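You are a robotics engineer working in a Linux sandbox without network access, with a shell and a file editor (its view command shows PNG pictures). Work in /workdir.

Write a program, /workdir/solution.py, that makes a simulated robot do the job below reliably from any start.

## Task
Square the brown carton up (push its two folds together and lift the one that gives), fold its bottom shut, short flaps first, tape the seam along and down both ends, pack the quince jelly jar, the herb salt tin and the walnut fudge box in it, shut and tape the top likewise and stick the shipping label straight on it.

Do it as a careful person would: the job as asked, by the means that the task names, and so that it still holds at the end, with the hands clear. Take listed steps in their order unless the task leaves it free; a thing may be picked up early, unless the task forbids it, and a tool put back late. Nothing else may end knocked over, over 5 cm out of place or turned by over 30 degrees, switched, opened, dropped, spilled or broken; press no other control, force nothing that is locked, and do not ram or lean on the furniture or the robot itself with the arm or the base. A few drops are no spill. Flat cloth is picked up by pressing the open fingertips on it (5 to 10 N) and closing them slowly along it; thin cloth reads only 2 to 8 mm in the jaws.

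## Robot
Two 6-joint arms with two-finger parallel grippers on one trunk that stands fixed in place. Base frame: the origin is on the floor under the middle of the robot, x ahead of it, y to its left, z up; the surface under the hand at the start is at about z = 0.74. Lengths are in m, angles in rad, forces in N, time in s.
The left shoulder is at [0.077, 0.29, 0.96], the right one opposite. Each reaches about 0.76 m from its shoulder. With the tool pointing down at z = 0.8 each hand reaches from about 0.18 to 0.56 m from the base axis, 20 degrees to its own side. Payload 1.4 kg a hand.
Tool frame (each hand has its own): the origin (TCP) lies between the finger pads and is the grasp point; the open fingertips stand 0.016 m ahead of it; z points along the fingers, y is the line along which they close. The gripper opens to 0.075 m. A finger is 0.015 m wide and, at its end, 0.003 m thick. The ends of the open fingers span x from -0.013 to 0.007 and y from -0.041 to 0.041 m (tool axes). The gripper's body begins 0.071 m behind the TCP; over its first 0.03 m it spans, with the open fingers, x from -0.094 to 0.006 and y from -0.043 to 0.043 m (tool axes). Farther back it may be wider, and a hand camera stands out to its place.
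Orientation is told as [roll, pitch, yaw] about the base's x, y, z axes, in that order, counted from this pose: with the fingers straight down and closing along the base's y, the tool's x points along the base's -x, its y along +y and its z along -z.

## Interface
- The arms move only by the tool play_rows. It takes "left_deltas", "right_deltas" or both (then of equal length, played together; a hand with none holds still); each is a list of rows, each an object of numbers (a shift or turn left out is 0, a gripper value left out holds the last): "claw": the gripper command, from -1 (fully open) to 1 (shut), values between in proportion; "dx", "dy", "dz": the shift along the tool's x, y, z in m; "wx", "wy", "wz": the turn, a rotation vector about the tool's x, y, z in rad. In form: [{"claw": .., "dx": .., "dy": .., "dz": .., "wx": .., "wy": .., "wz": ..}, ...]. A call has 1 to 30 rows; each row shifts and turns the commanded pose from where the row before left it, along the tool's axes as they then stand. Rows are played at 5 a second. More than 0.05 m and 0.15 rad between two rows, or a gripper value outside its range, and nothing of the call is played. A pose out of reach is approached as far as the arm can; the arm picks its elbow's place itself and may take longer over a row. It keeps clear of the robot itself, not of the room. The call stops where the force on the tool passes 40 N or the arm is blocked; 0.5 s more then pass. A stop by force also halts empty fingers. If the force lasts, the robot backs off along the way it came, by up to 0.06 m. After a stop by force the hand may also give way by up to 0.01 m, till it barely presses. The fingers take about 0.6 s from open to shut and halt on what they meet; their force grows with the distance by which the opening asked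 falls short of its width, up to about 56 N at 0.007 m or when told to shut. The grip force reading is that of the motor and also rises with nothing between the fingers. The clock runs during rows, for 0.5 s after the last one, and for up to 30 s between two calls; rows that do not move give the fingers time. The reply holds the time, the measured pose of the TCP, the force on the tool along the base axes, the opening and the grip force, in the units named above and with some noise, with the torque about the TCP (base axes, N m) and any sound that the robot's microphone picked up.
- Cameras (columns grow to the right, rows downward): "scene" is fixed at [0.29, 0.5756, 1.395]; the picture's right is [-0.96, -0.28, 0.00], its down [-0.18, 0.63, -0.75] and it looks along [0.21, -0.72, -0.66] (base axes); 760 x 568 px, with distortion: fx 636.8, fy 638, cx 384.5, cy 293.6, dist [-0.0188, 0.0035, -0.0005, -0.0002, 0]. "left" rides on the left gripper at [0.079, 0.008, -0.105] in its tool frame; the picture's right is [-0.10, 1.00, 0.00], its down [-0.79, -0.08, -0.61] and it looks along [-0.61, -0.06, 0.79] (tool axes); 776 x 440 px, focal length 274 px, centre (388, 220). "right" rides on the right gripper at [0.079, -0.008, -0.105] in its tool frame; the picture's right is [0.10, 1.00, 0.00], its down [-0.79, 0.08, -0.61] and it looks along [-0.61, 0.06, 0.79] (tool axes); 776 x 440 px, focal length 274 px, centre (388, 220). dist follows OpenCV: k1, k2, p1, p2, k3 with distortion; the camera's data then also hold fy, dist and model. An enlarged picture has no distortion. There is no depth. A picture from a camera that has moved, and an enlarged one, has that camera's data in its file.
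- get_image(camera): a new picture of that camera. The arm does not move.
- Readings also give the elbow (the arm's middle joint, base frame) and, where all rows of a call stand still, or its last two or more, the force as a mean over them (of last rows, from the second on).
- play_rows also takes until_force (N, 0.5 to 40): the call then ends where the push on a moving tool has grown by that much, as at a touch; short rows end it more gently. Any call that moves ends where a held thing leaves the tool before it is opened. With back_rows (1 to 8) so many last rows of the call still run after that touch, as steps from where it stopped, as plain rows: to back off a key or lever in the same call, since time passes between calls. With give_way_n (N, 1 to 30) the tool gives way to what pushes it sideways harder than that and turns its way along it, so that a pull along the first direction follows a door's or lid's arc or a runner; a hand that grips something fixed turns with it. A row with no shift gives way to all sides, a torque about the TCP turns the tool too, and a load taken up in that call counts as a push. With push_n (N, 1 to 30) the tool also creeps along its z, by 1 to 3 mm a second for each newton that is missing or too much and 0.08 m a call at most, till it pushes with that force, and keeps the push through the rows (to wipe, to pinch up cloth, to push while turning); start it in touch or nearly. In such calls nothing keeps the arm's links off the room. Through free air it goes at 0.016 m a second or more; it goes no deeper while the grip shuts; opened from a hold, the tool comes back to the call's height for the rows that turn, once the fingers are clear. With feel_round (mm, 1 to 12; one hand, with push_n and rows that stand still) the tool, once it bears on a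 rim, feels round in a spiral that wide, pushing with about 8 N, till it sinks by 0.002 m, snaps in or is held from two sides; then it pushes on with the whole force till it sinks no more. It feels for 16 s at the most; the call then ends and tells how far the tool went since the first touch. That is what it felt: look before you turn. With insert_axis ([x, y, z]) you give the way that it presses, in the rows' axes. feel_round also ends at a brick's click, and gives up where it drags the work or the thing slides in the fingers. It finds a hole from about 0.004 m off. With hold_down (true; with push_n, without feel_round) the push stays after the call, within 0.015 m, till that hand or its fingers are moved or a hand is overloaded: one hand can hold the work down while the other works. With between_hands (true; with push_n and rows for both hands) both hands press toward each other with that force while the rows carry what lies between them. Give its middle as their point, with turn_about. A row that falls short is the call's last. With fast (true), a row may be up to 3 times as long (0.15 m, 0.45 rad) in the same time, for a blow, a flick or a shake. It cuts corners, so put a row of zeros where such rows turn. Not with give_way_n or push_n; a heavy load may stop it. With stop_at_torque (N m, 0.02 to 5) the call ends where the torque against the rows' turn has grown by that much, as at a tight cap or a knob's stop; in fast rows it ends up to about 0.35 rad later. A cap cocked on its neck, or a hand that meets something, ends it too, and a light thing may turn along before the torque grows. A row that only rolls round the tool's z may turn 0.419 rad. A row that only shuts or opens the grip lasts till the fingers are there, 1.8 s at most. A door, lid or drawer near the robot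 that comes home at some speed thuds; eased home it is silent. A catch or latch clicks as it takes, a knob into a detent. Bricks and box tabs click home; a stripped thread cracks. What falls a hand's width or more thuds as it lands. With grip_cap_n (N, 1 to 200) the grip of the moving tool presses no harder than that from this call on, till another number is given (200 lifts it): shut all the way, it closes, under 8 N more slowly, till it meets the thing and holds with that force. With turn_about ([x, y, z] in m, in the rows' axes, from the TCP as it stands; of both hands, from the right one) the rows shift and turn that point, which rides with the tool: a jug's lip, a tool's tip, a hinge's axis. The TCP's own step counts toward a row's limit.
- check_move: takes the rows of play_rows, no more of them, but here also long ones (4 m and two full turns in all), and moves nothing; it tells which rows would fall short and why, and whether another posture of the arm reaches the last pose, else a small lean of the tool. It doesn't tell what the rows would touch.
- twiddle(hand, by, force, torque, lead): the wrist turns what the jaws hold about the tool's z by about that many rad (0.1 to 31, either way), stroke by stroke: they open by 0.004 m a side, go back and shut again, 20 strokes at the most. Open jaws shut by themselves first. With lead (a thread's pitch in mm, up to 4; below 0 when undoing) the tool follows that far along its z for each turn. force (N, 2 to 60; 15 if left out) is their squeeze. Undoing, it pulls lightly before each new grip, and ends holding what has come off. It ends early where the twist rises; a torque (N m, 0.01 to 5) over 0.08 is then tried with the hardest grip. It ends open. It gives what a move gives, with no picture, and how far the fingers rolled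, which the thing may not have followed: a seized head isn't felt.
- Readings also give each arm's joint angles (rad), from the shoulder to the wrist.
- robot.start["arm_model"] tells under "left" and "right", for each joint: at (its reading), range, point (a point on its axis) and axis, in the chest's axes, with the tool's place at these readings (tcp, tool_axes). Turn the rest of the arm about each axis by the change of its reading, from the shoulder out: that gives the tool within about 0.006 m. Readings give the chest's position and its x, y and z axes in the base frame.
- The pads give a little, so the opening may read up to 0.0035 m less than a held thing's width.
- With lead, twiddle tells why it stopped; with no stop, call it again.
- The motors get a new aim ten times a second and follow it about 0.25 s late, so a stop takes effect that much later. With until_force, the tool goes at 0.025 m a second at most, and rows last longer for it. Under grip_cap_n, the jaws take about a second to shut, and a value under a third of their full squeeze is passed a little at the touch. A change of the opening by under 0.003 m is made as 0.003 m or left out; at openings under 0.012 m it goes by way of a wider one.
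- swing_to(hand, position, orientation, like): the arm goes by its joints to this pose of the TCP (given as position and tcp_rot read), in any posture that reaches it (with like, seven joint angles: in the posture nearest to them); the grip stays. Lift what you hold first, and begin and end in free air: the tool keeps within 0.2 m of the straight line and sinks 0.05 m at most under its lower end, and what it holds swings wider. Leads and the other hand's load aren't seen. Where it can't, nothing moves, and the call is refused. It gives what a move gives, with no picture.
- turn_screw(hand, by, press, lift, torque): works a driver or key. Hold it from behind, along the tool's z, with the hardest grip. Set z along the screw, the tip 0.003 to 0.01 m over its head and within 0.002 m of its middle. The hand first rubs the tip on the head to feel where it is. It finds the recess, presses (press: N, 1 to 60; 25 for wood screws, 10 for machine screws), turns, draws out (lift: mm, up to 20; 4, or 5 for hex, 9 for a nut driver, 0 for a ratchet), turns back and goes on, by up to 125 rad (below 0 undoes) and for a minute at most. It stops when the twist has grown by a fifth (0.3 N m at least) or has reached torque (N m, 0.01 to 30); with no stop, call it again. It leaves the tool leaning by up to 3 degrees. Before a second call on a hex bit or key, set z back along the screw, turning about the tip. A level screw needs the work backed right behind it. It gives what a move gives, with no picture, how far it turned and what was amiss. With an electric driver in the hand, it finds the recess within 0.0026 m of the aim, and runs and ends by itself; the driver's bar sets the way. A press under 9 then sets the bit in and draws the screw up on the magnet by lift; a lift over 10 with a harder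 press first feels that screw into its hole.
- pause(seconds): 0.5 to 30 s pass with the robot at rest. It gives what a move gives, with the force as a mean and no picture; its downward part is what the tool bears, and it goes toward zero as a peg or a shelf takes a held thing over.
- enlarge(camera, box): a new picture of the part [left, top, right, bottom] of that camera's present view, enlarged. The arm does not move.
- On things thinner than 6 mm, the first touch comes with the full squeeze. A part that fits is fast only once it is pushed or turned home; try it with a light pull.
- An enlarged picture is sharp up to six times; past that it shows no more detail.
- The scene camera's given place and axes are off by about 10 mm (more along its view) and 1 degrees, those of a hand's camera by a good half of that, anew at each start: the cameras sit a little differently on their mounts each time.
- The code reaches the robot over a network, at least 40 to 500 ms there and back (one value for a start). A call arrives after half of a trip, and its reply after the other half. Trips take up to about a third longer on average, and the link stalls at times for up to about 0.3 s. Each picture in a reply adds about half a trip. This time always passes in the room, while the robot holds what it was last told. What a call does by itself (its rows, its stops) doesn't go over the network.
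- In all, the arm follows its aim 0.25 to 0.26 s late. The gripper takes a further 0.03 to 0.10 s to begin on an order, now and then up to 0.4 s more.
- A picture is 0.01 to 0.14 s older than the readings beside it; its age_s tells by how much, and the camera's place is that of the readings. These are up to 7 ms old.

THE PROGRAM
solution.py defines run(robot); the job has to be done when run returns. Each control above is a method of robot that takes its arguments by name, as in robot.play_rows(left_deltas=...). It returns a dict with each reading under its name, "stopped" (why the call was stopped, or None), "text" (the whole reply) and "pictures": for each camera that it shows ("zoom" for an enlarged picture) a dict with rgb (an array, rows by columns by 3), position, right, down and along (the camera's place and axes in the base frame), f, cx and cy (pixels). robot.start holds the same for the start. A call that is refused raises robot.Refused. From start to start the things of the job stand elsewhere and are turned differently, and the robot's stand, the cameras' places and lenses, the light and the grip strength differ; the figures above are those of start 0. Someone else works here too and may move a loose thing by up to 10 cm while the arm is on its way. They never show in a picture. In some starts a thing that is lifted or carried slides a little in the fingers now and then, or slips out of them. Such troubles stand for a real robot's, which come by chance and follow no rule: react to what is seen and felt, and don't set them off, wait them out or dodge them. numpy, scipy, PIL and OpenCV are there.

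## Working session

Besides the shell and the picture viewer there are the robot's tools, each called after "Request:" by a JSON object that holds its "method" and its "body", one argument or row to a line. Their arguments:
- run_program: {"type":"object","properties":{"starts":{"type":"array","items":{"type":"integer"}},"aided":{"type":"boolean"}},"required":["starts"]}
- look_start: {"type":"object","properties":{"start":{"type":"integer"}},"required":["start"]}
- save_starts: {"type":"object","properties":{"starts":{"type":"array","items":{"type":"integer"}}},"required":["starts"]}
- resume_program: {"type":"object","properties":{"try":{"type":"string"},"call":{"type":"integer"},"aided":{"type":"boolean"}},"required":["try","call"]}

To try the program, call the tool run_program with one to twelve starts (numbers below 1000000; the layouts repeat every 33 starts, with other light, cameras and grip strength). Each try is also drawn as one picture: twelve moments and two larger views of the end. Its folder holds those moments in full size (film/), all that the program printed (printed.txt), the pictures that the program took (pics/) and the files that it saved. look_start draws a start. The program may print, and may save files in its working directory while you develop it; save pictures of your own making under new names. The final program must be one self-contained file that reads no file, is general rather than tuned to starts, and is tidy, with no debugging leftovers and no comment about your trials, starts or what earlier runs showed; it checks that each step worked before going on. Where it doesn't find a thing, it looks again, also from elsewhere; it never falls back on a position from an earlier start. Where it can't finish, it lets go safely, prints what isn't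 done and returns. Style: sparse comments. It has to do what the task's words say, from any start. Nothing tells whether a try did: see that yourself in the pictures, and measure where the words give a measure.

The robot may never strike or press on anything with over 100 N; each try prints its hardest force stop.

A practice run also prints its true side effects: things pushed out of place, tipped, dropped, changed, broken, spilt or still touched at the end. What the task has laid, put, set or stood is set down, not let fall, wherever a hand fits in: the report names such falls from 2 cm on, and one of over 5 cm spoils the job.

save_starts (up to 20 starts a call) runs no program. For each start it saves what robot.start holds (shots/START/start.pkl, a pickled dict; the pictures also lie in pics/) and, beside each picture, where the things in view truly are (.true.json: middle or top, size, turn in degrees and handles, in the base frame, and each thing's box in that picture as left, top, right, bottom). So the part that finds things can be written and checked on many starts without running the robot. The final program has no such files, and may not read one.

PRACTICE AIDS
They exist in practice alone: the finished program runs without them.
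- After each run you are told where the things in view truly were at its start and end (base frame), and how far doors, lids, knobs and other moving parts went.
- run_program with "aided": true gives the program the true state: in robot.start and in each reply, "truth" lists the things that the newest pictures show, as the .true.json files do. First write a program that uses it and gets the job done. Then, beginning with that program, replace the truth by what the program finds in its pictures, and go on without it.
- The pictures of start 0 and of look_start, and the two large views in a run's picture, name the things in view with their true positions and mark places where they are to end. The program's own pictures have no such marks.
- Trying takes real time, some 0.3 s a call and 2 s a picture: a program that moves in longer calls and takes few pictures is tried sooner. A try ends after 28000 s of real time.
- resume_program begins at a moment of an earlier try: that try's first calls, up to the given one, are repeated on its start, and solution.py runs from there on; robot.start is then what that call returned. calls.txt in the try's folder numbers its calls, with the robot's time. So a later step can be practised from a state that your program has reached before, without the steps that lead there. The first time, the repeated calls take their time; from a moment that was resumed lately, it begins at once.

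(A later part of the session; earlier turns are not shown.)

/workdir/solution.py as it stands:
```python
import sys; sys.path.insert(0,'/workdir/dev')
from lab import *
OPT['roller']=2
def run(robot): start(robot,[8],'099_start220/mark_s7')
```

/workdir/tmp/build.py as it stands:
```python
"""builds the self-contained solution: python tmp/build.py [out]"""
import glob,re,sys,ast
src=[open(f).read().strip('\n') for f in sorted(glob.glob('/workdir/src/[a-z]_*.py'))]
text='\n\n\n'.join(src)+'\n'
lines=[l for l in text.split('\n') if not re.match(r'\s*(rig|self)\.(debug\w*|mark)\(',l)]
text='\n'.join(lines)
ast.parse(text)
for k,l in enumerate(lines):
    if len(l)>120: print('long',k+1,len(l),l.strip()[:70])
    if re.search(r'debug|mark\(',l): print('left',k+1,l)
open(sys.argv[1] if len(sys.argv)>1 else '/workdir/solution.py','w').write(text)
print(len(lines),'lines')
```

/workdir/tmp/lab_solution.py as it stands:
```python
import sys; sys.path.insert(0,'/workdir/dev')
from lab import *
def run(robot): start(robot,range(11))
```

```bash
cd /workdir && cat src/j_pack.py && cat src/c_rig.py
```

```text
# ---------------------------------------------------------------- loose things

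# For each: its width in the jaws, their opening, their squeeze, its weight and its centre of mass.
GRIPS = {'box': (.05, OPEN, 12, 1.2, (0, 0, .018)), 'jar': (.054, OPEN, 25, 2.2, (0, 0, .037)),
         'tin': (.052, OPEN, 20, 1.2, (0, 0, .03)), 'gun': (.022, .055, 200, 4.5, (.02, 0, .029))}
# For each good: its place on the carton's floor, its lean toward the middle, the tool's pitch, and the grip's place.
STOWAGE = {'box': ((0, -.038), -20, -5, .01), 'jar': ((0, .034), 12, 5, .007), 'tin': ((.067, .03), 12, 0, .007)}
FLOOR = 2 * CARD + 0.0005
SPARE = np.c_[tuple(grid(np.arange(.27, .55, .02), np.arange(0, .42, .02)))]


def over(rig, name, G):
    return [(raised(G, up), rig.solids(None, [name])) for up in (0, .06)]


def pick_up(rig, hand, name, holds, cost=0.0):
    """Takes a thing with the best of the holds and lifts it a little. Returns the hold as it came out."""
    arm, (width, jaws, squeeze, weight, centre) = rig[hand], GRIPS[name]
    for _ in range(5):
        before = rig.places[name]
        roll = np.abs(arm.angles(before @ holds)[:, 5]) * 0.05
        H = holds[arm.select(f'take the {name}', holds, over(rig, name, before), hand_points(jaws), cost + roll)]
        rig.travel(**{hand: raised(before @ H, 0.065)}, jaws={hand: jaws})
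        G = rig.see(name, hand)
        need(lies(G) == lies(before), f'the {name} has tipped over')
        if (np.array(gap(G, before)) > [0.02, 0.2]).any():
            continue
        rig.move(**{hand: [raised(G @ H, 0.045), G @ H]}, step=0.02)
        if arm.now()[2, 3] < arm.aim[2, 3] + 0.011:
            rig.settle(hand)
            rig.grip(hand, 0, grip_cap_n=squeeze)
        if abs(arm.width - width) < 0.006:
            H = inv(G) @ arm.now()
            arm.carry(apply(inv(H), points_of(name)), weight, apply(inv(H), centre), (name, H))
            del rig.things[name]
            rig.move(**{hand: raised(G @ H, 0.03)}, step=0.02)
            return H
        let_go(rig, hand, jaws)
        rig.move(**{hand: raised(G @ H, 0.065)})
    raise Failed(f'the {name} could not be gripped')


def let_go(rig, hand, width):
    rig[hand].carry()
    rig[hand].point = TIP
    rig.grip(hand, width, 4, grip_cap_n=200)


def put_down(rig, hand, G):
    name, H = rig[hand].held
    rig.travel(**{hand: raised(G @ H, 0.03)})
    rig.move(**{hand: raised(G @ H, 0.004)}, step=0.012)
    rig[hand].carry()
    rig.note(name, G)
    rig.move(**{hand: raised(G @ H, -0.001)}, step=0.005)
    let_go(rig, hand, GRIPS[name][1])
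    rig.move(**{hand: raised(G @ H, 0.065)})
    rig.see(name, hand)


def holds_on(name, pitches, along=0.007):
    """The tool's poses on a good, with the fingertips a little under its top, and the pitch of each."""
    yaw, pitch = grid((0, 180) if name == 'box' else range(0, 360, 15), pitches)
    R = rz(rad(yaw)) @ ry(rad(pitch)) @ axes(-EZ, EX)
    depth = 0.018 if name == 'box' else 0.023
    return pose(R, rz(rad(yaw)) @ EX * along + EZ * (GOODS[name][2] - depth)) @ shift(-TIP), pitch


def holds_across(yaw, pitch):
    """The tool's poses on a round good that lies, and the pitch of each."""
    return pose(ry(-rad(pitch)) @ rz(rad(yaw)) @ axes(-EZ, EX), EZ * 0.032) @ shift(EZ * 0.01 - TIP), pitch


def mover_of(G):
    return 'left' if G[1, 3] > -0.12 else 'right'


def ways_to_stand(name, G):
    """The holds by which a good can be taken from G and stood elsewhere, and their pitches."""
    if lies(G):
        return holds_across(*np.array([(0, 0, 180, 180), (35, 40, 50, 55)]))
    return holds_on(name, range(-45, 36, 10))


def ease_of(rig, name, G):
    return rig[mover_of(G)].best_of(ways_to_stand(name, G)[0], over(rig, name, G), hand_points(OPEN))[1]


def relocate(rig, name, holds, pitch, posture, spots, cost, suits):
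    """Takes a good to the cheapest free spot that suits, and sets it down there in the given posture."""
    hand = mover_of(rig.places[name])
    radius, P = np.hypot(*GOODS[name][:2]) / 2, np.c_[spots, np.full(len(spots), TABLE + 0.015)]
    cost = cost + 8 * np.maximum(0, radius + 0.035 - rig.room(P, [name]))
    inside = rig.on_table(P)
    spots = spots[inside > 0.036][np.argsort((cost + 5 * np.maximum(0, 0.055 - inside))[inside > 0.036])][:60]
    need(len(spots), f'there is no room for the {name}')
    arm, turns = rig[hand], pose(rz(rad(np.arange(0, 360, 10)))) @ posture
    reach = np.mean([arm.solve(planar(*spot, 0) @ turns[::3, None] @ holds)[1] > 0.3 for spot in spots[:20]], (0, 1))
    rig.travel(**{other_of(hand): REST[other_of(hand)]})
    H = pick_up(rig, hand, name, holds, abs(abs(pitch) - 20) * .008 - reach)
    for spot in spots:
        G = planar(*spot, 0)
        q, margin = arm.solve(G @ turns @ H)
        good = (rig.room(apply(G @ turns, points_of(name)), [name]).min(1) > 0.015) & (margin > 0.15)
        good[good] = [suits(G @ turn) for turn in turns[good]]
        k, merit = arm.best_of(turns @ H, over(rig, name, G), hand_points(OPEN), abs(q[:, 5]) * 0.1 + ~good)
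        if merit > 0.5 and good[k]:
            put_down(rig, hand, G @ turns[k])
            return
    raise Failed(f'there is no room for the {name}')


def move_good(rig, name, spots, cost, suits=lambda G: True):
    """Stands a good elsewhere. One that lies the wrong way for that is first turned round."""
    G = rig.places[name]
    if lies(G) and ease_of(rig, name, G) < 0.3:
        holds, pitch = holds_across(*grid((0, 180), (75, 90, 105, 120)))
        relocate(rig, name, holds, pitch - 70, LYING['lying ' + name], SPARE,
                 np.linalg.norm(SPARE - G[:2, 3], axis=1), lambda G: ease_of(rig, name, G) > 0.7)
    relocate(rig, name, *ways_to_stand(name, rig.places[name]), np.eye(4), spots, cost, suits)


def move_away(rig, name, points, room):
    away = np.linalg.norm(SPARE[:, None] - points[:, :2], axis=2).min(1)
    near = np.linalg.norm(SPARE - rig.places[name][:2, 3], axis=1)
    move_good(rig, name, SPARE, near + 10 * np.maximum(0, room - away))


def make_room(rig, flat, sliding):
    """Moves the goods that stand where the carton or the left hand will pass."""
    half = Carton(flat, rad(45))
    states = [Carton(flat, FLAT), Carton(flat, rad(105)), *plan_standing(rig, half)[3],
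              *(standing(*SQUARED, rad(angle)) for angle in (90, 140)), standing(*TURNED)]
    hand = [flat @ on_strip(-.145, 0) @ plan_opening(rig, flat)[0]]
    if sliding:
        hold = shift(-EX * .01) @ plan_slide(rig, rig.carton.frame, flat)[0]['left']
        hand += [rig.carton.frame @ hold, flat @ hold]
    swept = np.vstack([*(state.points() for state in states), *apply(np.array(hand), hand_points(0))])
    for name in sorted(GOODS, key=lambda name: -rig.places[name][1, 3]):
        low = swept[swept[:, 2] < TABLE + GOODS[name][2] + 0.03]
        if distance(rig.things[name][''], low).min() < 0.025:
            move_away(rig, name, low, 0.05 + GOODS[name][0] / 2)


def unblock(rig, name):
    """Moves the neighbours that leave the hand no good way to take a good."""
    G = rig.places[name]
    gaps = {other: gap(rig.places[other], G)[0] for other in GOODS if other != name and other in rig.places}
    for other in sorted(gaps, key=gaps.get):
        if gaps[other] < 0.17 and ease_of(rig, name, G) < 0.45:
            move_away(rig, other, G[None, :3, 3], 0.19)


def stow(rig, name):
    """The right hand sets a good down in the carton, leaning so that the hand stays clear of the walls."""
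    (x, y), lean, pitch, along = STOWAGE[name]
    holds = holds_on(name, [pitch], along)[0]

    def in_reach(G):
        return rig['right'].best_of(holds, over(rig, name, G), hand_points(OPEN))[1] > 0.6

    if (np.abs(apply(inv(rig.carton.lid()), rig.places[name][:3, 3])[:2]) < [LONG / 2, SHORT / 2]).all():
        print(f'The {name} has slipped into the carton and is left as it lies.')
        del rig.places[name], rig.things[name]
        return
    if lies(rig.places[name]) or not in_reach(rig.places[name]):
        unblock(rig, name)
        spots = np.c_[tuple(grid(np.arange(.29, .48, .02), np.arange(-.06, .11, .02)))]
        move_good(rig, name, spots, np.linalg.norm(spots - [.32, -.02], axis=1), in_reach)
    rig.travel(left=REST['left'])
    pick_up(rig, 'right', name, holds)
    lid = rig.see_carton(rig.carton).lid()
    floor = planar(*lid[:2, 3], heading(lid[:3, 0]), TABLE + FLOOR)
    edge = -np.sign(y) * GOODS[name][1] / 2 * EY

    def inside(up, part):
        T = floor @ shift(np.array([x, y * part, up]) + edge) @ pose(rx(rad(lean) * part)) @ shift(-edge)
        return rig['right'].within_reach(T @ holds[0])

    way = [inside(*point) for point in ((.198, 0), (.15, 0), (.1, .3), (.06, .75), (.015, 1))]
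    rig.travel(right=way[0])
    rig.move(right=way[1:], step=0.025)
    rig.settle('right')
    rig.move(right=inside(-0.002, 1), step=0.008)
    rig.debug('stowed')
    let_go(rig, 'right', GOODS[name][1] + 0.01)
    del rig.places[name]
    rig.move(right=[inside(0, 1) @ shift(-EZ * 0.03), *way[2:0:-1], inside(0.18, 0)], step=0.025)
    rig.travel(right=REST['right'])
# ---------------------------------------------------------------- moving

FRICTION = np.array([.006, .005, .007, .01, .012, .012])
BEARING = np.array([1, 2.7, 2.2, 1, 1, 1])
PLAY = np.array([.003, .0025, .0015, .0015, .002, .002])
FLEX, HAND_WEIGHT, HAND_CENTRE = 0.1, 12.0, np.array([-.035, 0, -.1])


def timed(poses, step, turn):
    """Poses along a path, one a row, with a gentle start and end."""
    ends = np.r_[0, np.cumsum([max(d / step, a / turn, 1e-6) for d, a in map(gap, poses, poses[1:])])]
    for n in range(1, 999):
        k = np.arange(n)
        speed = np.minimum(1, np.minimum((k + 1) / 2, (n - k) ** 1.5 / 8))
        if speed.sum() >= ends[-1] or (n >= 3 and ends[-1] < 0.3):
            break
    places = np.interp(np.cumsum(speed) / speed.sum() * ends[-1], ends, np.arange(len(ends)))
    pieces = np.minimum(places.astype(int), len(poses) - 2)
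    return [between(poses[i], poses[i + 1], t - i) for i, t in zip(pieces, places)]


class Arm(Limb):
    """One arm: turns wanted true poses and pushes into rows, allowing for offsets, friction and give."""

    def __init__(self, hand, reading):
        super().__init__(hand)
        self.point, self.mount, self.lag = TIP, np.eye(4), np.zeros(6)
        self.note(reading)
        self.carry()
        self.jaws = self.width
        self.lens = inv(self.read) @ camera_pose(reading['pictures'][hand])
        self.sync()

    def note(self, reading):
        roll, pitch, yaw = reading[self.hand + '_tcp_rot']
        self.read = pose(rz(yaw) @ ry(pitch) @ rx(roll) @ DOWN, reading[self.hand + '_position'])
        self.width = reading[self.hand + '_width']

    def sync(self):
        self.trim, self.push = np.zeros(6), np.zeros(3)
        self.command, self.aim, self.doubt = self.read, self.now(), 1.0

    def state(self):
        return self.command, self.aim, self.lag, self.trim, self.push

    def restore(self, state):
        self.command, self.aim, self.lag, self.trim, self.push = state

    def realign(self):
        """After a free move, corrects the running sum of the rows by where the arm has come to rest."""
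        if not self.weight:
            q = ik(self.hand, self.read)[0]
            self.command, self.doubt = between(self.command, fk(self.hand, q + self.drag(q)), self.doubt), 0.3

    def carry(self, points=(), weight=0.0, centre=TIP, held=None):
        """Notes a load: its shape and weight, and in held its name and the tool's pose on it."""
        self.load, self.weight, self.centre, self.held = np.reshape(points, (-1, 3)), weight, centre, held
        self.held_width = self.width

    def lost_load(self):
        return self.held is not None and self.width < self.held_width - 0.012

    def points(self):
        return np.vstack([hand_points(self.jaws), self.load])

    def give(self, q, push):
        """How far the motors yield to the push and the load."""
        return leaning(self.hand, q, push, self.point) + leaning(self.hand, q, EZ * self.weight, self.centre) - 2 * q

    def own(self, q):
        return leaning(self.hand, q, EZ * HAND_WEIGHT, HAND_CENTRE) - q

    def slack(self, q, push):
        """How far the motors stand from the links."""
        return FLEX * (self.give(q, push) + self.own(q)) + self.lag * PLAY - self.offsets

    def drag(self, q):
        """How far friction and weight keep the motors from their command."""
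        own = self.own(q)
        return self.lag * (FRICTION + 0.11 * np.abs(own * BEARING + self.give(q, self.push))) + 0.06 * own

    def joints(self):
        q = ik(self.hand, self.read)[0]
        return q - self.slack(q, self.push)

    def now(self):
        return self.tool(self.joints())

    def asked(self, T, push):
        """The angles to ask for, so that the tool stands at T and pushes so."""
        q = self.angles(T)
        return q + self.give(q, push) + self.slack(q, push)

    def row(self, T):
        q = self.angles(T)
        step = q - self.angles(self.aim)
        self.aim = T
        self.lag = np.clip(self.lag + step / 0.002, -1, 1)
        self.trim = self.trim * np.exp(-np.abs(step) / 0.05)
        D = inv(self.command) @ fk(self.hand, self.asked(T, self.push) + self.drag(q) + self.trim)
        v = np.r_[D[:3, 3], logr(D[:3, :3])]
        v /= max(1, np.linalg.norm(v[:3]) / 0.0499, np.linalg.norm(v[3:]) / 0.1499)
        self.command = nudge(self.command, v)
        return dict(zip(('dx', 'dy', 'dz', 'wx', 'wy', 'wz'), map(float, v)))


class Rig:
    """Both arms, and the solids that they have to keep clear of."""

    def __init__(self, robot):
        self.robot = robot
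        self.arms = {hand: Arm(hand, robot.start) for hand in HANDS}
        self.things, self.sounds = {}, []
        self.scene, self.scene_fix = robot.start['pictures']['scene'], np.eye(4)

    def __getitem__(self, hand):
        return self.arms[hand]

    def call(self, name, **arguments):
        reply = getattr(self.robot, name)(**arguments)
        if 'left_position' in reply:
            for arm in self.arms.values():
                arm.note(reply)
        self.sounds += re.findall(r'\b(?:rip|snap)\b', reply['text'])
        return reply

    def solids(self, hand=None, without=(), **more):
        """All known solids; with a hand, those of the other arm too."""
        solids = dict(FIXTURES)
        for thing, parts in {**self.things, **more}.items():
            if thing not in without:
                solids.update({f'{thing} {name}': part for name, part in parts.items()})
        if hand:
            other = self[other_of(hand)]
            solids.update(arm_solids(other.hand, other.angles(other.aim), other.jaws, other.footing))
            solids.update(told(arm_solids(other.hand, ik(other.hand, other.command)[0], other.jaws)))
            if len(other.load):
                solids['load'] = box(other.aim, other.load.min(0), other.load.max(0))
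        return solids

    def view(self, camera, around=None, margin=0.002):
        """A new picture. That of the scene is enlarged to the part that holds the given points."""
        if camera == 'scene':
            size = np.array(self.scene['rgb'].shape[1::-1])
            middle, half = size / 2, size / 2
            if around is not None:
                Y = apply(inv(self.scene_fix @ camera_pose(self.scene)), around)
                pixels = Y[:, :2] / Y[:, 2:] * self.scene['f'] + [self.scene['cx'], self.scene['cy']]
                half = half * np.clip((np.ptp(pixels, axis=0) / size).max(), 0.25, 1)
                middle = np.clip((pixels.min(0) + pixels.max(0)) / 2, half, size - half)
            corners = [int(v) for v in np.r_[middle - half, middle + half]]
            data = self.call('enlarge', camera=camera, box=corners)['pictures']['zoom']
            T = self.scene_fix @ camera_pose(data)
        else:
            data, arm = self.call('get_image', camera=camera)['pictures'][camera], self[camera]
            arm.read = camera_pose(data) @ inv(arm.lens)
            T = arm.now() @ arm.mount @ arm.lens
        return View(camera, data, T, self.blockers(T[:3, 3], margin))

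    def blockers(self, eye, margin=0.002):
        """The solids of the robot that may stand in a camera's way."""
        solids = []
        for hand, arm in self.arms.items():
            body = arm_solids(hand, arm.joints(), arm.width, arm.footing, np.linspace(.016, -.06, 12))
            solids += grown(body, margin).values()
            if len(arm.load):
                solids.append(box(arm.now(), arm.load.min(0), arm.load.max(0)))
        return [solid for solid in solids if distance(solid, eye) > 0.012]

    def play(self, paths, jaws=None, pushes=None, late=False, **options):
        """Follows a pose a row with each hand, while its push goes over to the one given."""
        count = max(map(len, paths.values()))
        pushes = {hand: push if np.ndim(push) == 2 else np.linspace(self[hand].push, push, count + 1)[1:]
                  for hand, push in (pushes or {}).items()}
        for hand, path in paths.items():
            need(self[hand].solve(np.array(path))[1].min() > -0.02, f'the {hand} hand cannot reach')
        jaws = {hand: np.atleast_1d(widths) for hand, widths in (jaws or {}).items()}
        for hand, widths in jaws.items():
            self[hand].jaws = widths[-1]
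        first = 0
        while first < count:
            rows, states = {hand + '_deltas': [] for hand in paths}, [{hand: self[hand].state() for hand in paths}]
            for i in range(first, min(count, first + 30)):
                for hand, path in paths.items():
                    arm = self[hand]
                    if hand in pushes:
                        arm.push = pushes[hand][min(i, len(pushes[hand]) - 1)]
                    row = arm.row(path[min(i, len(path) - 1)])
                    if hand in jaws and (not late or i >= len(path) - 4):
                        row['claw'] = float(np.clip(1 - 2 * jaws[hand][min(i, len(jaws[hand]) - 1)] / OPEN, -1, 1))
                    rows[hand + '_deltas'].append(row)
                states.append({hand: self[hand].state() for hand in paths})
            reply = self.call('play_rows', **rows, **options)
            if reply['stopped']:
                first += self.stopped(reply['stopped'], states, jaws)
                count = max(count, first + 2)
            else:
                first += self.played(reply['text'], states)
            need(not any(arm.lost_load() for arm in self.arms.values()), 'a thing slipped out of the fingers')

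    def played(self, text, states):
        """How many rows were played: one that falls short is the last, and it may only do so by a little."""
        shorts = re.findall(r'(\w+) hand out of reach.*?row (\d+).*?short by ([\d.]+) m and ([\d.]+) rad', text)
        row = min((int(found[1]) for found in shorts), default=len(states) - 1)
        for hand, state in states[row].items():
            self[hand].restore(state)
        for hand, _, *short in shorts:
            arm, before, short = self[hand], states[row - 1][hand][0], np.array(short, float)
            missed = short @ [1, .1] / (np.dot(gap(arm.command, before), [1, .1]) + 1e-9)
            arm.command = between(arm.command, before, min(1, missed))
            if (short > [0.025, 0.14]).any():
                arm.aim = arm.now()
                raise Failed(f'the {hand} hand fell short')
        return row

    def stopped(self, reason, states, jaws):
        """The row to go on from, if all that stopped the call was that something touched by both fingers left them."""
        found = re.search(r'row (\d+) \((\w+) hand\): the held thing left', reason)
        if found and self[found[2]].held:
            self[found[2]].held_width = np.inf
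        elif found and not any(self[hand].push.any() for hand in HANDS if hand not in states[0]):
            arm, row = self[found[2]], int(found[1])
            if not len(arm.load) and (arm.hand in jaws or arm.jaws > 0.001):
                for hand, state in states[row].items():
                    self[hand].restore((self[hand].read, *state[1:]))
                return row
        for arm in self.arms.values():
            arm.sync()
        raise Failed(f'the arm was stopped ({reason})')

    def move(self, step=0.035, turn=0.11, jaws=None, pushes=None, **goals):
        """Straight moves through the given pose or poses of each hand."""
        paths = {hand: timed([self[hand].aim, *np.reshape(goal, (-1, 4, 4))], step, turn)
                 for hand, goal in goals.items()}
        self.play(paths, jaws, pushes)

    def together(self, goals, step=0.015, turn=0.09, jaws=None, pushes=None):
        """Like move, with the fingertips of both hands passing their poses at the same times."""
        ways = {hand: [T @ shift(TIP) for T in (self[hand].aim, *np.reshape(goal, (-1, 4, 4)))]
                for hand, goal in goals.items()}
        lengths = np.max([[max(d / step, a / turn) for d, a in map(gap, way, way[1:])] for way in ways.values()], 0)
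        ends = np.r_[0, np.cumsum(lengths + 1e-6)]
        clock = [T[0, 3] for T in timed([np.eye(4), shift(EX * ends[-1])], 1, 1)]
        places = np.minimum(np.interp(clock, ends, np.arange(len(ends))), len(lengths) - 1e-9)
        self.play({hand: [between(way[int(t)], way[int(t) + 1], t % 1) @ shift(-TIP) for t in places]
                   for hand, way in ways.items()}, jaws, pushes)

    def press(self, rows=4, **pushes):
        self.play({hand: [self[hand].aim] * rows for hand in pushes}, pushes=pushes)

    def grip(self, hand, width, rows=1, **options):
        self.play({hand: [self[hand].aim] * rows}, {hand: width}, **options)

    def path_to(self, hand, goal, jaws, solids):
        arm = self[hand]
        q, margin = arm.solve(goal)
        need(margin > 0, f'the {hand} hand cannot reach')
        points = np.vstack([arm.points(), hand_points(jaws)[:2 * len(FINGER)]])
        corners = route(arm, arm.angles(arm.aim), q, points, solids)
        need(corners, f'no free way for the {hand} hand')
        steps = [a + (b - a) * t for a, b in zip(corners, corners[1:]) for t in np.arange(12) / 12]
        return timed(list(arm.tool(np.array(steps + [q]))), 0.042, 0.13)

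    def travel(self, jaws=None, without=(), **goals):
        """Takes the hands to their goals round all that is known, together where that is safe."""
        jaws = jaws or {}
        if len(goals) == 2:
            paths = {hand: self.path_to(hand, goal, jaws.get(hand, self[hand].jaws), self.solids(None, without))
                     for hand, goal in goals.items()}
            if self.apart(paths):
                self.sweep(paths, jaws)
                return
        for hand, goal in goals.items():
            path = self.path_to(hand, goal, jaws.get(hand, self[hand].jaws), self.solids(hand, without))
            self.sweep({hand: path}, jaws)

    def sweep(self, paths, jaws):
        self.play(paths, {hand: jaws[hand] for hand in paths if hand in jaws}, dict.fromkeys(paths, 0 * EZ), late=True)
        for hand, path in paths.items():
            if len(path) > 4 and gap(self[hand].now(), self[hand].aim)[0] < 0.03:
                self[hand].realign()

    def apart(self, paths):
        arm = self['right']
        for i in range(max(map(len, paths.values()))):
            left, right = (paths[hand][min(i, len(paths[hand]) - 1)] for hand in HANDS)
            if arm.clearance(arm.angles(right)[None], arm.points(), self['left'].solids(left, OPEN))[0] < 0.025:
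                return False
        return True

    def settle(self, *hands, tries=3, within=0.0022):
        """Takes out what friction has left of the way to the aim."""
        need(max(gap(self[h].now(), self[h].aim)[0] for h in hands) < 0.025, 'a hand is held up')
        for _ in range(tries):
            off = [h for h in hands if (np.array(gap(self[h].now(), self[h].aim)) > [within, 0.015]).any()]
            for arm in map(self.arms.get, off):
                miss = arm.angles(arm.aim) - arm.joints()
                onward = np.sign(miss) * arm.lag > 0.9
                large = np.abs(miss) > np.where(onward, 0.003, 0.004)
                arm.trim = np.where(large, np.where(onward, arm.trim + 0.65 * miss, -0.3 * miss), arm.trim)
                arm.lag = np.where(large, np.sign(miss), arm.lag)
            if off:
                self.play({hand: [self[hand].aim] * 2 for hand in off})


def other_of(hand):
    return 'left' if hand == 'right' else 'right'
```

```bash
cd /workdir && cp -r src tmp/src_bak16 && python tmp/build.py tmp/built_101.py && cp tmp/lab_solution.py solution.py
```

```text
2726 lines
```

Request:
{"method": "run_program", "body": {
  "starts": [223,226,219,239,237,225,227,228,229,230,231,232],
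  "aided": true
}}

```text
start 223: the program ran to its end; ended at 1315 s after 683 calls; force stops 0; side effects: none; picture: runs/101_start223/film.png
truly, at the start (base frame, m): brown carton middle [0.446, -0.051, 0.742], turned -60.0 degrees; quince jelly jar middle [0.437, 0.115, 0.777], turned -108.0 degrees; brown carton inside top [0.405, -0.075, 0.816], turned -60.0 degrees; herb salt tin middle [0.44, 0.205, 0.77], turned -112.0 degrees; walnut fudge box middle [0.332, 0.191, 0.758], turned -96.0 degrees; shipping label middle [0.599, 0.132, 0.815], turned -53.0 degrees; brown carton left bottom flap middle [0.355, -0.066, 0.748], turned to 0.0 degrees (shut 90.0, open 0.0); brown carton front bottom flap middle [0.368, -0.096, 0.742], turned to 0.0 degrees (shut 90.0, open 0.0); brown carton back bottom flap middle [0.441, -0.221, 0.751], turned to 0.0 degrees (shut 90.0, open 0.0); brown carton left wall middle [0.429, -0.023, 0.748], turned to 2.0 degrees (shut 90.0, open 0.0); brown carton back wall middle [0.519, -0.176, 0.751], turned to 178.0 degrees (shut 90.0, open 0.0); brown carton left top flap middle [0.504, 0.021, 0.748], turned to 0.0 degrees (shut 90.0, open 0.0); brown carton front top flap middle [0.524, -0.005, 0.742], turned to 0.0 degrees (shut 90.0, open 0.0); brown carton back top flap middle [0.597, -0.13, 0.751], turned to 0.0 degrees (shut 90.0, open 0.0)
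truly, at the end (base frame, m): brown carton middle [0.43, -0.248, 0.795], turned 132.0 degrees; shipping label middle [0.507, -0.171, 0.85], turned -137.0 degrees; brown carton front top flap middle [0.458, -0.224, 0.848], turned to 90.2 degrees (shut 90.0, open 0.0); brown carton right top flap middle [0.438, -0.144, 0.844], turned to 90.0 degrees (shut 90.0, open 0.0); brown carton right wall middle [0.412, -0.117, 0.795], turned to 87.8 degrees (shut 90.0, open 0.0); brown carton back top flap middle [0.509, -0.17, 0.848], turned to 90.3 degrees (shut 90.0, open 0.0); brown carton left top flap middle [0.53, -0.249, 0.844], turned to 90.0 degrees (shut 90.0, open 0.0); brown carton left wall middle [0.555, -0.276, 0.795], turned to 87.8 degrees (shut 90.0, open 0.0); brown carton back wall middle [0.537, -0.145, 0.795], turned to 92.2 degrees (shut 90.0, open 0.0); brown carton back bottom flap middle [0.509, -0.17, 0.742], turned to 90.0 degrees (shut 90.0, open 0.0)
truly, parts that move: brown carton left bottom flap turns from 90 (shut) to 0 (open) degrees: 0 at the start, 0 to 143.8 on the way, 89.7 at the end; brown carton front bottom flap turns from 90 (shut) to 0 (open) degrees: 0 at the start, -17.7 to 90.3 on the way, 90 at the end; brown carton back bottom flap turns from 90 (shut) to 0 (open) degrees: 0 at the start, -16.6 to 90.4 on the way, 90 at the end; brown carton left wall turns from 90 (shut) to 0 (open) degrees: 2 at the start, 2 to 135 on the way, 87.8 at the end; brown carton back wall turns from 90 (shut) to 0 (open) degrees: 178 at the start, 45 to 178 on the way, 92.2 at the end; brown carton left top flap turns from 90 (shut) to 0 (open) degrees: 0 at the start, -1.4 to 147.6 on the way, 90 at the end; brown carton front top flap turns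 from 90 (shut) to 0 (open) degrees: 0 at the start, -1.9 to 90.3 on the way, 90.2 at the end; brown carton back top flap turns from 90 (shut) to 0 (open) degrees: 0 at the start, -0.4 to 90.3 on the way, 90.3 at the end

start 226: the program ran to its end; ended at 1175 s after 667 calls; force stops 0; side effects: none; picture: runs/101_start226/film.png
truly, at the start (base frame, m): brown carton middle [0.502, -0.115, 0.742], turned -70.0 degrees; quince jelly jar middle [0.441, 0.062, 0.777], turned -93.0 degrees; brown carton inside top [0.457, -0.131, 0.816], turned -70.0 degrees; herb salt tin middle [0.459, 0.178, 0.77], turned -104.0 degrees; walnut fudge box middle [0.369, 0.151, 0.758], turned -92.0 degrees; shipping label middle [0.566, 0.078, 0.815], turned -80.0 degrees; brown carton left bottom flap middle [0.409, -0.113, 0.748], turned to 0.0 degrees (shut 90.0, open 0.0); brown carton front bottom flap middle [0.417, -0.145, 0.742], turned to 0.0 degrees (shut 90.0, open 0.0); brown carton back bottom flap middle [0.466, -0.282, 0.751], turned to 0.0 degrees (shut 90.0, open 0.0); brown carton left wall middle [0.49, -0.084, 0.748], turned to 2.0 degrees (shut 90.0, open 0.0); brown carton right bottom flap middle [0.481, -0.311, 0.744], turned to -0.0 degrees (shut 90.0, open 0.0); label stand middle [0.595, 0.083, 0.777], turned -80.0 degrees; brown carton back wall middle [0.551, -0.251, 0.751], turned to 178.0 degrees (shut 90.0, open 0.0); brown carton left top flap middle [0.572, -0.055, 0.748], turned to 0.0 degrees (shut 90.0, open 0.0); brown carton right wall middle [0.562, -0.282, 0.744], turned to 2.0 degrees (shut 90.0, open 0.0); brown carton front top flap middle [0.586, -0.084, 0.742], turned to 0.0 degrees (shut 90.0, open 0.0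)
truly, at the end (base frame, m): brown carton middle [0.435, -0.252, 0.795], turned 133.0 degrees; shipping label middle [0.511, -0.174, 0.85], turned -137.0 degrees; brown carton front top flap middle [0.462, -0.227, 0.848], turned to 90.2 degrees (shut 90.0, open 0.0); brown carton right top flap middle [0.441, -0.148, 0.844], turned to 90.0 degrees (shut 90.0, open 0.0); brown carton right wall middle [0.415, -0.122, 0.795], turned to 88.3 degrees (shut 90.0, open 0.0); brown carton back top flap middle [0.514, -0.173, 0.848], turned to 90.3 degrees (shut 90.0, open 0.0); brown carton left top flap middle [0.535, -0.251, 0.844], turned to 90.0 degrees (shut 90.0, open 0.0); brown carton front bottom flap middle [0.462, -0.227, 0.742], turned to 90.0 degrees (shut 90.0, open 0.0); brown carton back wall middle [0.541, -0.147, 0.795], turned to 91.7 degrees (shut 90.0, open 0.0); brown carton left wall middle [0.561, -0.278, 0.795], turned to 88.3 degrees (shut 90.0, open 0.0)
truly, parts that move: brown carton left bottom flap turns from 90 (shut) to 0 (open) degrees: 0 at the start, 0 to 140.9 on the way, 89.8 at the end; brown carton front bottom flap turns from 90 (shut) to 0 (open) degrees: 0 at the start, -18.1 to 90.3 on the way, 90 at the end; brown carton back bottom flap turns from 90 (shut) to 0 (open) degrees: 0 at the start, -14.7 to 90.4 on the way, 90 at the end; brown carton left wall turns from 90 (shut) to 0 (open) degrees: 2 at the start, 2 to 135 on the way, 88.3 at the end; brown carton right bottom flap turns from 90 (shut) to 0 (open) degrees: -0 at the start, -0.1 to 146.1 on the way, 89.7 at the end; brown carton back wall turns from 90 (shut) to 0 (open) degrees: 178 at the start, 45 to 178 on the way, 91.7 at the end; brown carton left top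 flap turns from 90 (shut) to 0 (open) degrees: 0 at the start, -1.1 to 148.1 on the way, 90 at the end; brown carton right wall turns from 90 (shut) to 0 (open) degrees: 2 at the start, 2 to 135 on the way, 88.3 at the end

start 219: the program ran to its end; ended at 1094 s after 665 calls; force stops 0; side effects: none; picture: runs/101_start219/film.png
truly, at the start (base frame, m): brown carton middle [0.419, -0.021, 0.742], turned -63.0 degrees; quince jelly jar middle [0.451, 0.168, 0.777], turned -97.0 degrees; brown carton inside top [0.377, -0.043, 0.816], turned -63.0 degrees; herb salt tin middle [0.447, 0.286, 0.77], turned -112.0 degrees; walnut fudge box middle [0.327, 0.249, 0.758], turned -121.0 degrees; shipping label middle [0.565, 0.207, 0.815], turned -87.0 degrees; brown carton left bottom flap middle [0.328, -0.032, 0.748], turned to 0.0 degrees (shut 90.0, open 0.0); brown carton front bottom flap middle [0.339, -0.063, 0.742], turned to 0.0 degrees (shut 90.0, open 0.0); brown carton left wall middle [0.404, 0.008, 0.748], turned to 2.0 degrees (shut 90.0, open 0.0); brown carton back bottom flap middle [0.406, -0.191, 0.751], turned to 0.0 degrees (shut 90.0, open 0.0); brown carton left top flap middle [0.481, 0.047, 0.748], turned to 0.0 degrees (shut 90.0, open 0.0); brown carton right bottom flap middle [0.424, -0.219, 0.744], turned to -0.0 degrees (shut 90.0, open 0.0); brown carton back wall middle [0.486, -0.15, 0.751], turned to 178.0 degrees (shut 90.0, open 0.0); brown carton front top flap middle [0.499, 0.02, 0.742], turned to 0.0 degrees (shut 90.0, open 0.0); label stand middle [0.594, 0.208, 0.777], turned -87.0 degrees; brown carton right wall middle [0.501, -0.179, 0.744], turned to 2.0 degrees (shut 90.0, open 0.0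)
truly, at the end (base frame, m): brown carton middle [0.502, -0.197, 0.795], turned 150.0 degrees; shipping label middle [0.556, -0.105, 0.85], turned -121.0 degrees; brown carton right top flap middle [0.478, -0.096, 0.844], turned to 90.0 degrees (shut 90.0, open 0.0); brown carton front top flap middle [0.521, -0.165, 0.848], turned to 90.2 degrees (shut 90.0, open 0.0); brown carton right wall middle [0.446, -0.078, 0.795], turned to 88.9 degrees (shut 90.0, open 0.0); red tape gun middle [0.449, -0.344, 0.769], turned 12.0 degrees; brown carton back top flap middle [0.556, -0.099, 0.848], turned to 90.3 degrees (shut 90.0, open 0.0); brown carton left top flap middle [0.598, -0.167, 0.844], turned to 90.0 degrees (shut 90.0, open 0.0)
truly, parts that move: brown carton left bottom flap turns from 90 (shut) to 0 (open) degrees: 0 at the start, -0.2 to 141.1 on the way, 89.8 at the end; brown carton front bottom flap turns from 90 (shut) to 0 (open) degrees: 0 at the start, -18.6 to 90.3 on the way, 90 at the end; brown carton left wall turns from 90 (shut) to 0 (open) degrees: 2 at the start, 2 to 135 on the way, 88.9 at the end; brown carton back bottom flap turns from 90 (shut) to 0 (open) degrees: 0 at the start, -16.4 to 90.3 on the way, 90.1 at the end; brown carton left top flap turns from 90 (shut) to 0 (open) degrees: 0 at the start, -1.1 to 142.3 on the way, 90 at the end; brown carton right bottom flap turns from 90 (shut) to 0 (open) degrees: -0 at the start, -0.1 to 139.9 on the way, 89.7 at the end; brown carton back wall turns from 90 (shut) to 0 (open) degrees: 178 at the start, 45 to 178 on the way, 91.1 at the end; brown carton front top flap turns from 90 (shut) to 0 (open) degrees: 0 at the start, -0.7 to 90.3 on the way, 90.2 at the end

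start 239: the program ran to its end; ended at 1256 s after 677 calls; force stops 0; side effects: none; picture: runs/101_start239/film.png
truly, at the start (base frame, m): quince jelly jar middle [0.434, 0.18, 0.777], turned -99.0 degrees; brown carton inside top [0.429, 0.019, 0.816], turned -108.0 degrees; herb salt tin middle [0.456, 0.279, 0.77], turned -94.0 degrees; walnut fudge box middle [0.327, 0.229, 0.758], turned -44.0 degrees; shipping label middle [0.598, 0.188, 0.815], turned -73.0 degrees; brown carton back bottom flap middle [0.344, -0.106, 0.751], turned to 0.0 degrees (shut 90.0, open 0.0); brown carton right bottom flap middle [0.338, -0.138, 0.744], turned to -0.0 degrees (shut 90.0, open 0.0); brown carton front bottom flap middle [0.388, 0.032, 0.742], turned to 0.0 degrees (shut 90.0, open 0.0); brown carton left bottom flap middle [0.402, 0.062, 0.748], turned to 0.0 degrees (shut 90.0, open 0.0); brown carton back wall middle [0.43, -0.133, 0.751], turned to 178.0 degrees (shut 90.0, open 0.0); brown carton right wall middle [0.42, -0.164, 0.744], turned to 2.0 degrees (shut 90.0, open 0.0); brown carton left wall middle [0.484, 0.036, 0.748], turned to 2.0 degrees (shut 90.0, open 0.0); brown carton back top flap middle [0.516, -0.16, 0.751], turned to 0.0 degrees (shut 90.0, open 0.0); brown carton right top flap middle [0.503, -0.19, 0.744], turned to -0.0 degrees (shut 90.0, open 0.0); brown carton front top flap middle [0.56, -0.022, 0.742], turned to 0.0 degrees (shut 90.0, open 0.0); brown carton left top flap middle [0.566, 0.01, 0.748], turned to 0.0 degrees (shut 90.0, open 0.0)
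truly, at the end (base frame, m): brown carton middle [0.427, -0.254, 0.795], turned 132.0 degrees; shipping label middle [0.511, -0.177, 0.85], turned -137.0 degrees; brown carton front top flap middle [0.455, -0.229, 0.848], turned to 90.2 degrees (shut 90.0, open 0.0); brown carton right top flap middle [0.435, -0.152, 0.844], turned to 89.9 degrees (shut 90.0, open 0.0); brown carton right wall middle [0.41, -0.125, 0.795], turned to 89.6 degrees (shut 90.0, open 0.0); brown carton back top flap middle [0.509, -0.178, 0.848], turned to 90.2 degrees (shut 90.0, open 0.0); brown carton left top flap middle [0.529, -0.255, 0.844], turned to 89.9 degrees (shut 90.0, open 0.0); brown carton front bottom flap middle [0.455, -0.229, 0.742], turned to 90.0 degrees (shut 90.0, open 0.0); brown carton back wall middle [0.537, -0.153, 0.795], turned to 90.4 degrees (shut 90.0, open 0.0); brown carton left wall middle [0.554, -0.282, 0.795], turned to 89.6 degrees (shut 90.0, open 0.0)
truly, parts that move: brown carton back bottom flap turns from 90 (shut) to 0 (open) degrees: 0 at the start, -17.4 to 90.3 on the way, 90 at the end; brown carton right bottom flap turns from 90 (shut) to 0 (open) degrees: -0 at the start, -0 to 146.7 on the way, 89.7 at the end; brown carton front bottom flap turns from 90 (shut) to 0 (open) degrees: 0 at the start, -17.8 to 90.3 on the way, 90 at the end; brown carton left bottom flap turns from 90 (shut) to 0 (open) degrees: 0 at the start, 0 to 140.2 on the way, 89.7 at the end; brown carton back wall turns from 90 (shut) to 0 (open) degrees: 178 at the start, 45 to 178 on the way, 90.4 at the end; brown carton right wall turns from 90 (shut) to 0 (open) degrees: 2 at the start, 2 to 135 on the way, 89.6 at the end; brown carton left wall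 turns from 90 (shut) to 0 (open) degrees: 2 at the start, 2 to 135 on the way, 89.6 at the end; brown carton back top flap turns from 90 (shut) to 0 (open) degrees: 0 at the start, -0.9 to 90.2 on the way, 90.2 at the end

start 237: the program ran to its end; ended at 1065 s after 659 calls; force stops 0; side effects: none; picture: runs/101_start237/film.png
truly, at the start (base frame, m): brown carton middle [0.504, -0.037, 0.742], turned -117.0 degrees; quince jelly jar middle [0.498, 0.165, 0.777], turned -102.0 degrees; brown carton inside top [0.462, -0.016, 0.816], turned -117.0 degrees; herb salt tin middle [0.503, 0.246, 0.77], turned -82.0 degrees; walnut fudge box middle [0.386, 0.179, 0.758], turned -61.0 degrees; shipping label middle [0.625, 0.173, 0.815], turned -104.0 degrees; brown carton back bottom flap middle [0.357, -0.125, 0.751], turned to 0.0 degrees (shut 90.0, open 0.0); brown carton right bottom flap middle [0.346, -0.156, 0.744], turned to -0.0 degrees (shut 90.0, open 0.0); brown carton front bottom flap middle [0.424, 0.004, 0.742], turned to 0.0 degrees (shut 90.0, open 0.0); brown carton left bottom flap middle [0.442, 0.031, 0.748], turned to 0.0 degrees (shut 90.0, open 0.0); brown carton back wall middle [0.438, -0.166, 0.751], turned to 178.0 degrees (shut 90.0, open 0.0); brown carton right wall middle [0.423, -0.195, 0.744], turned to 2.0 degrees (shut 90.0, open 0.0); brown carton left wall middle [0.519, -0.008, 0.748], turned to 2.0 degrees (shut 90.0, open 0.0); brown carton back top flap middle [0.518, -0.207, 0.751], turned to 0.0 degrees (shut 90.0, open 0.0); brown carton right top flap middle [0.499, -0.234, 0.744], turned to -0.0 degrees (shut 90.0, open 0.0); brown carton front top flap middle [0.584, -0.078, 0.742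], turned to 0.0 degrees (shut 90.0, open 0.0)
truly, at the end (base frame, m): brown carton middle [0.44, -0.232, 0.795], turned 139.0 degrees; shipping label middle [0.514, -0.147, 0.85], turned -131.0 degrees; brown carton front top flap middle [0.464, -0.204, 0.848], turned to 90.2 degrees (shut 90.0, open 0.0); brown carton right top flap middle [0.434, -0.127, 0.844], turned to 90.0 degrees (shut 90.0, open 0.0); brown carton right wall middle [0.405, -0.104, 0.795], turned to 87.4 degrees (shut 90.0, open 0.0); brown carton back top flap middle [0.508, -0.144, 0.848], turned to 90.3 degrees (shut 90.0, open 0.0); brown carton left top flap middle [0.538, -0.221, 0.844], turned to 90.0 degrees (shut 90.0, open 0.0); brown carton back wall middle [0.532, -0.116, 0.795], turned to 92.6 degrees (shut 90.0, open 0.0); brown carton left wall middle [0.567, -0.244, 0.795], turned to 87.4 degrees (shut 90.0, open 0.0)
truly, parts that move: brown carton back bottom flap turns from 90 (shut) to 0 (open) degrees: 0 at the start, -16.4 to 90.4 on the way, 90 at the end; brown carton right bottom flap turns from 90 (shut) to 0 (open) degrees: -0 at the start, -0 to 147.9 on the way, 89.7 at the end; brown carton front bottom flap turns from 90 (shut) to 0 (open) degrees: 0 at the start, -18.1 to 90.2 on the way, 90 at the end; brown carton left bottom flap turns from 90 (shut) to 0 (open) degrees: 0 at the start, 0 to 141 on the way, 89.8 at the end; brown carton back wall turns from 90 (shut) to 0 (open) degrees: 178 at the start, 45 to 178 on the way, 92.6 at the end; brown carton right wall turns from 90 (shut) to 0 (open) degrees: 2 at the start, 2 to 135 on the way, 87.4 at the end; brown carton left wall turns from 90 (shut) to 0 (open) degrees: 2 at the start, 2 to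 135 on the way, 87.4 at the end; brown carton back top flap turns from 90 (shut) to 0 (open) degrees: 0 at the start, -0.4 to 90.3 on the way, 90.3 at the end

start 225: the program ran to its end; ended at 1256 s after 653 calls; force stops 0; side effects: none; picture: runs/101_start225/film.png
truly, at the start (base frame, m): brown carton middle [0.495, -0.017, 0.742], turned -90.0 degrees; quince jelly jar middle [0.496, 0.16, 0.777], turned -90.0 degrees; brown carton inside top [0.448, -0.017, 0.816], turned -90.0 degrees; herb salt tin middle [0.496, 0.26, 0.77], turned -90.0 degrees; walnut fudge box middle [0.399, 0.229, 0.758], turned -113.0 degrees; shipping label middle [0.609, 0.2, 0.815], turned -90.0 degrees; brown carton front bottom flap middle [0.405, -0.017, 0.742], turned to 0.0 degrees (shut 90.0, open 0.0); brown carton left bottom flap middle [0.409, 0.015, 0.748], turned to 0.0 degrees (shut 90.0, open 0.0); brown carton back bottom flap middle [0.405, -0.162, 0.751], turned to 0.0 degrees (shut 90.0, open 0.0); brown carton right bottom flap middle [0.409, -0.195, 0.744], turned to -0.0 degrees (shut 90.0, open 0.0); brown carton left wall middle [0.496, 0.015, 0.748], turned to 2.0 degrees (shut 90.0, open 0.0); brown carton back wall middle [0.495, -0.162, 0.751], turned to 178.0 degrees (shut 90.0, open 0.0); brown carton right wall middle [0.495, -0.195, 0.744], turned to 2.0 degrees (shut 90.0, open 0.0); brown carton left top flap middle [0.582, 0.015, 0.748], turned to 0.0 degrees (shut 90.0, open 0.0); brown carton front top flap middle [0.586, -0.017, 0.742], turned to 0.0 degrees (shut 90.0, open 0.0); brown carton back top flap middle [0.586, -0.162, 0.751], turned to 0.0 degrees (shut 90.0, open 0.0)
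truly, at the end (base frame, m): brown carton middle [0.434, -0.252, 0.795], turned 133.0 degrees; shipping label middle [0.515, -0.182, 0.85], turned -138.0 degrees; brown carton front top flap middle [0.461, -0.227, 0.848], turned to 90.2 degrees (shut 90.0, open 0.0); brown carton right top flap middle [0.44, -0.149, 0.844], turned to 90.0 degrees (shut 90.0, open 0.0); brown carton right wall middle [0.414, -0.122, 0.795], turned to 88.5 degrees (shut 90.0, open 0.0); brown carton back top flap middle [0.513, -0.173, 0.848], turned to 90.3 degrees (shut 90.0, open 0.0); brown carton left top flap middle [0.534, -0.252, 0.844], turned to 90.0 degrees (shut 90.0, open 0.0); brown carton front bottom flap middle [0.461, -0.227, 0.742], turned to 90.0 degrees (shut 90.0, open 0.0); brown carton back wall middle [0.54, -0.148, 0.795], turned to 91.5 degrees (shut 90.0, open 0.0); brown carton left wall middle [0.56, -0.278, 0.795], turned to 88.5 degrees (shut 90.0, open 0.0); red tape gun middle [0.511, -0.392, 0.769], turned 0.0 degrees
truly, parts that move: brown carton front bottom flap turns from 90 (shut) to 0 (open) degrees: 0 at the start, -17.4 to 90.3 on the way, 90 at the end; brown carton left bottom flap turns from 90 (shut) to 0 (open) degrees: 0 at the start, 0 to 141.1 on the way, 89.8 at the end; brown carton back bottom flap turns from 90 (shut) to 0 (open) degrees: 0 at the start, -16.8 to 90.3 on the way, 90 at the end; brown carton right bottom flap turns from 90 (shut) to 0 (open) degrees: -0 at the start, -0 to 139.1 on the way, 89.7 at the end; brown carton left wall turns from 90 (shut) to 0 (open) degrees: 2 at the start, 2 to 135 on the way, 88.5 at the end; brown carton back wall turns from 90 (shut) to 0 (open) degrees: 178 at the start, 45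 to 178 on the way, 91.5 at the end; brown carton right wall turns from 90 (shut) to 0 (open) degrees: 2 at the start, 2 to 135 on the way, 88.5 at the end; brown carton left top flap turns from 90 (shut) to 0 (open) degrees: 0 at the start, -1 to 143.6 on the way, 90 at the end

start 227: the program ran to its end; ended at 1017 s after 623 calls; force stops 0; side effects: none; picture: runs/101_start227/film.png
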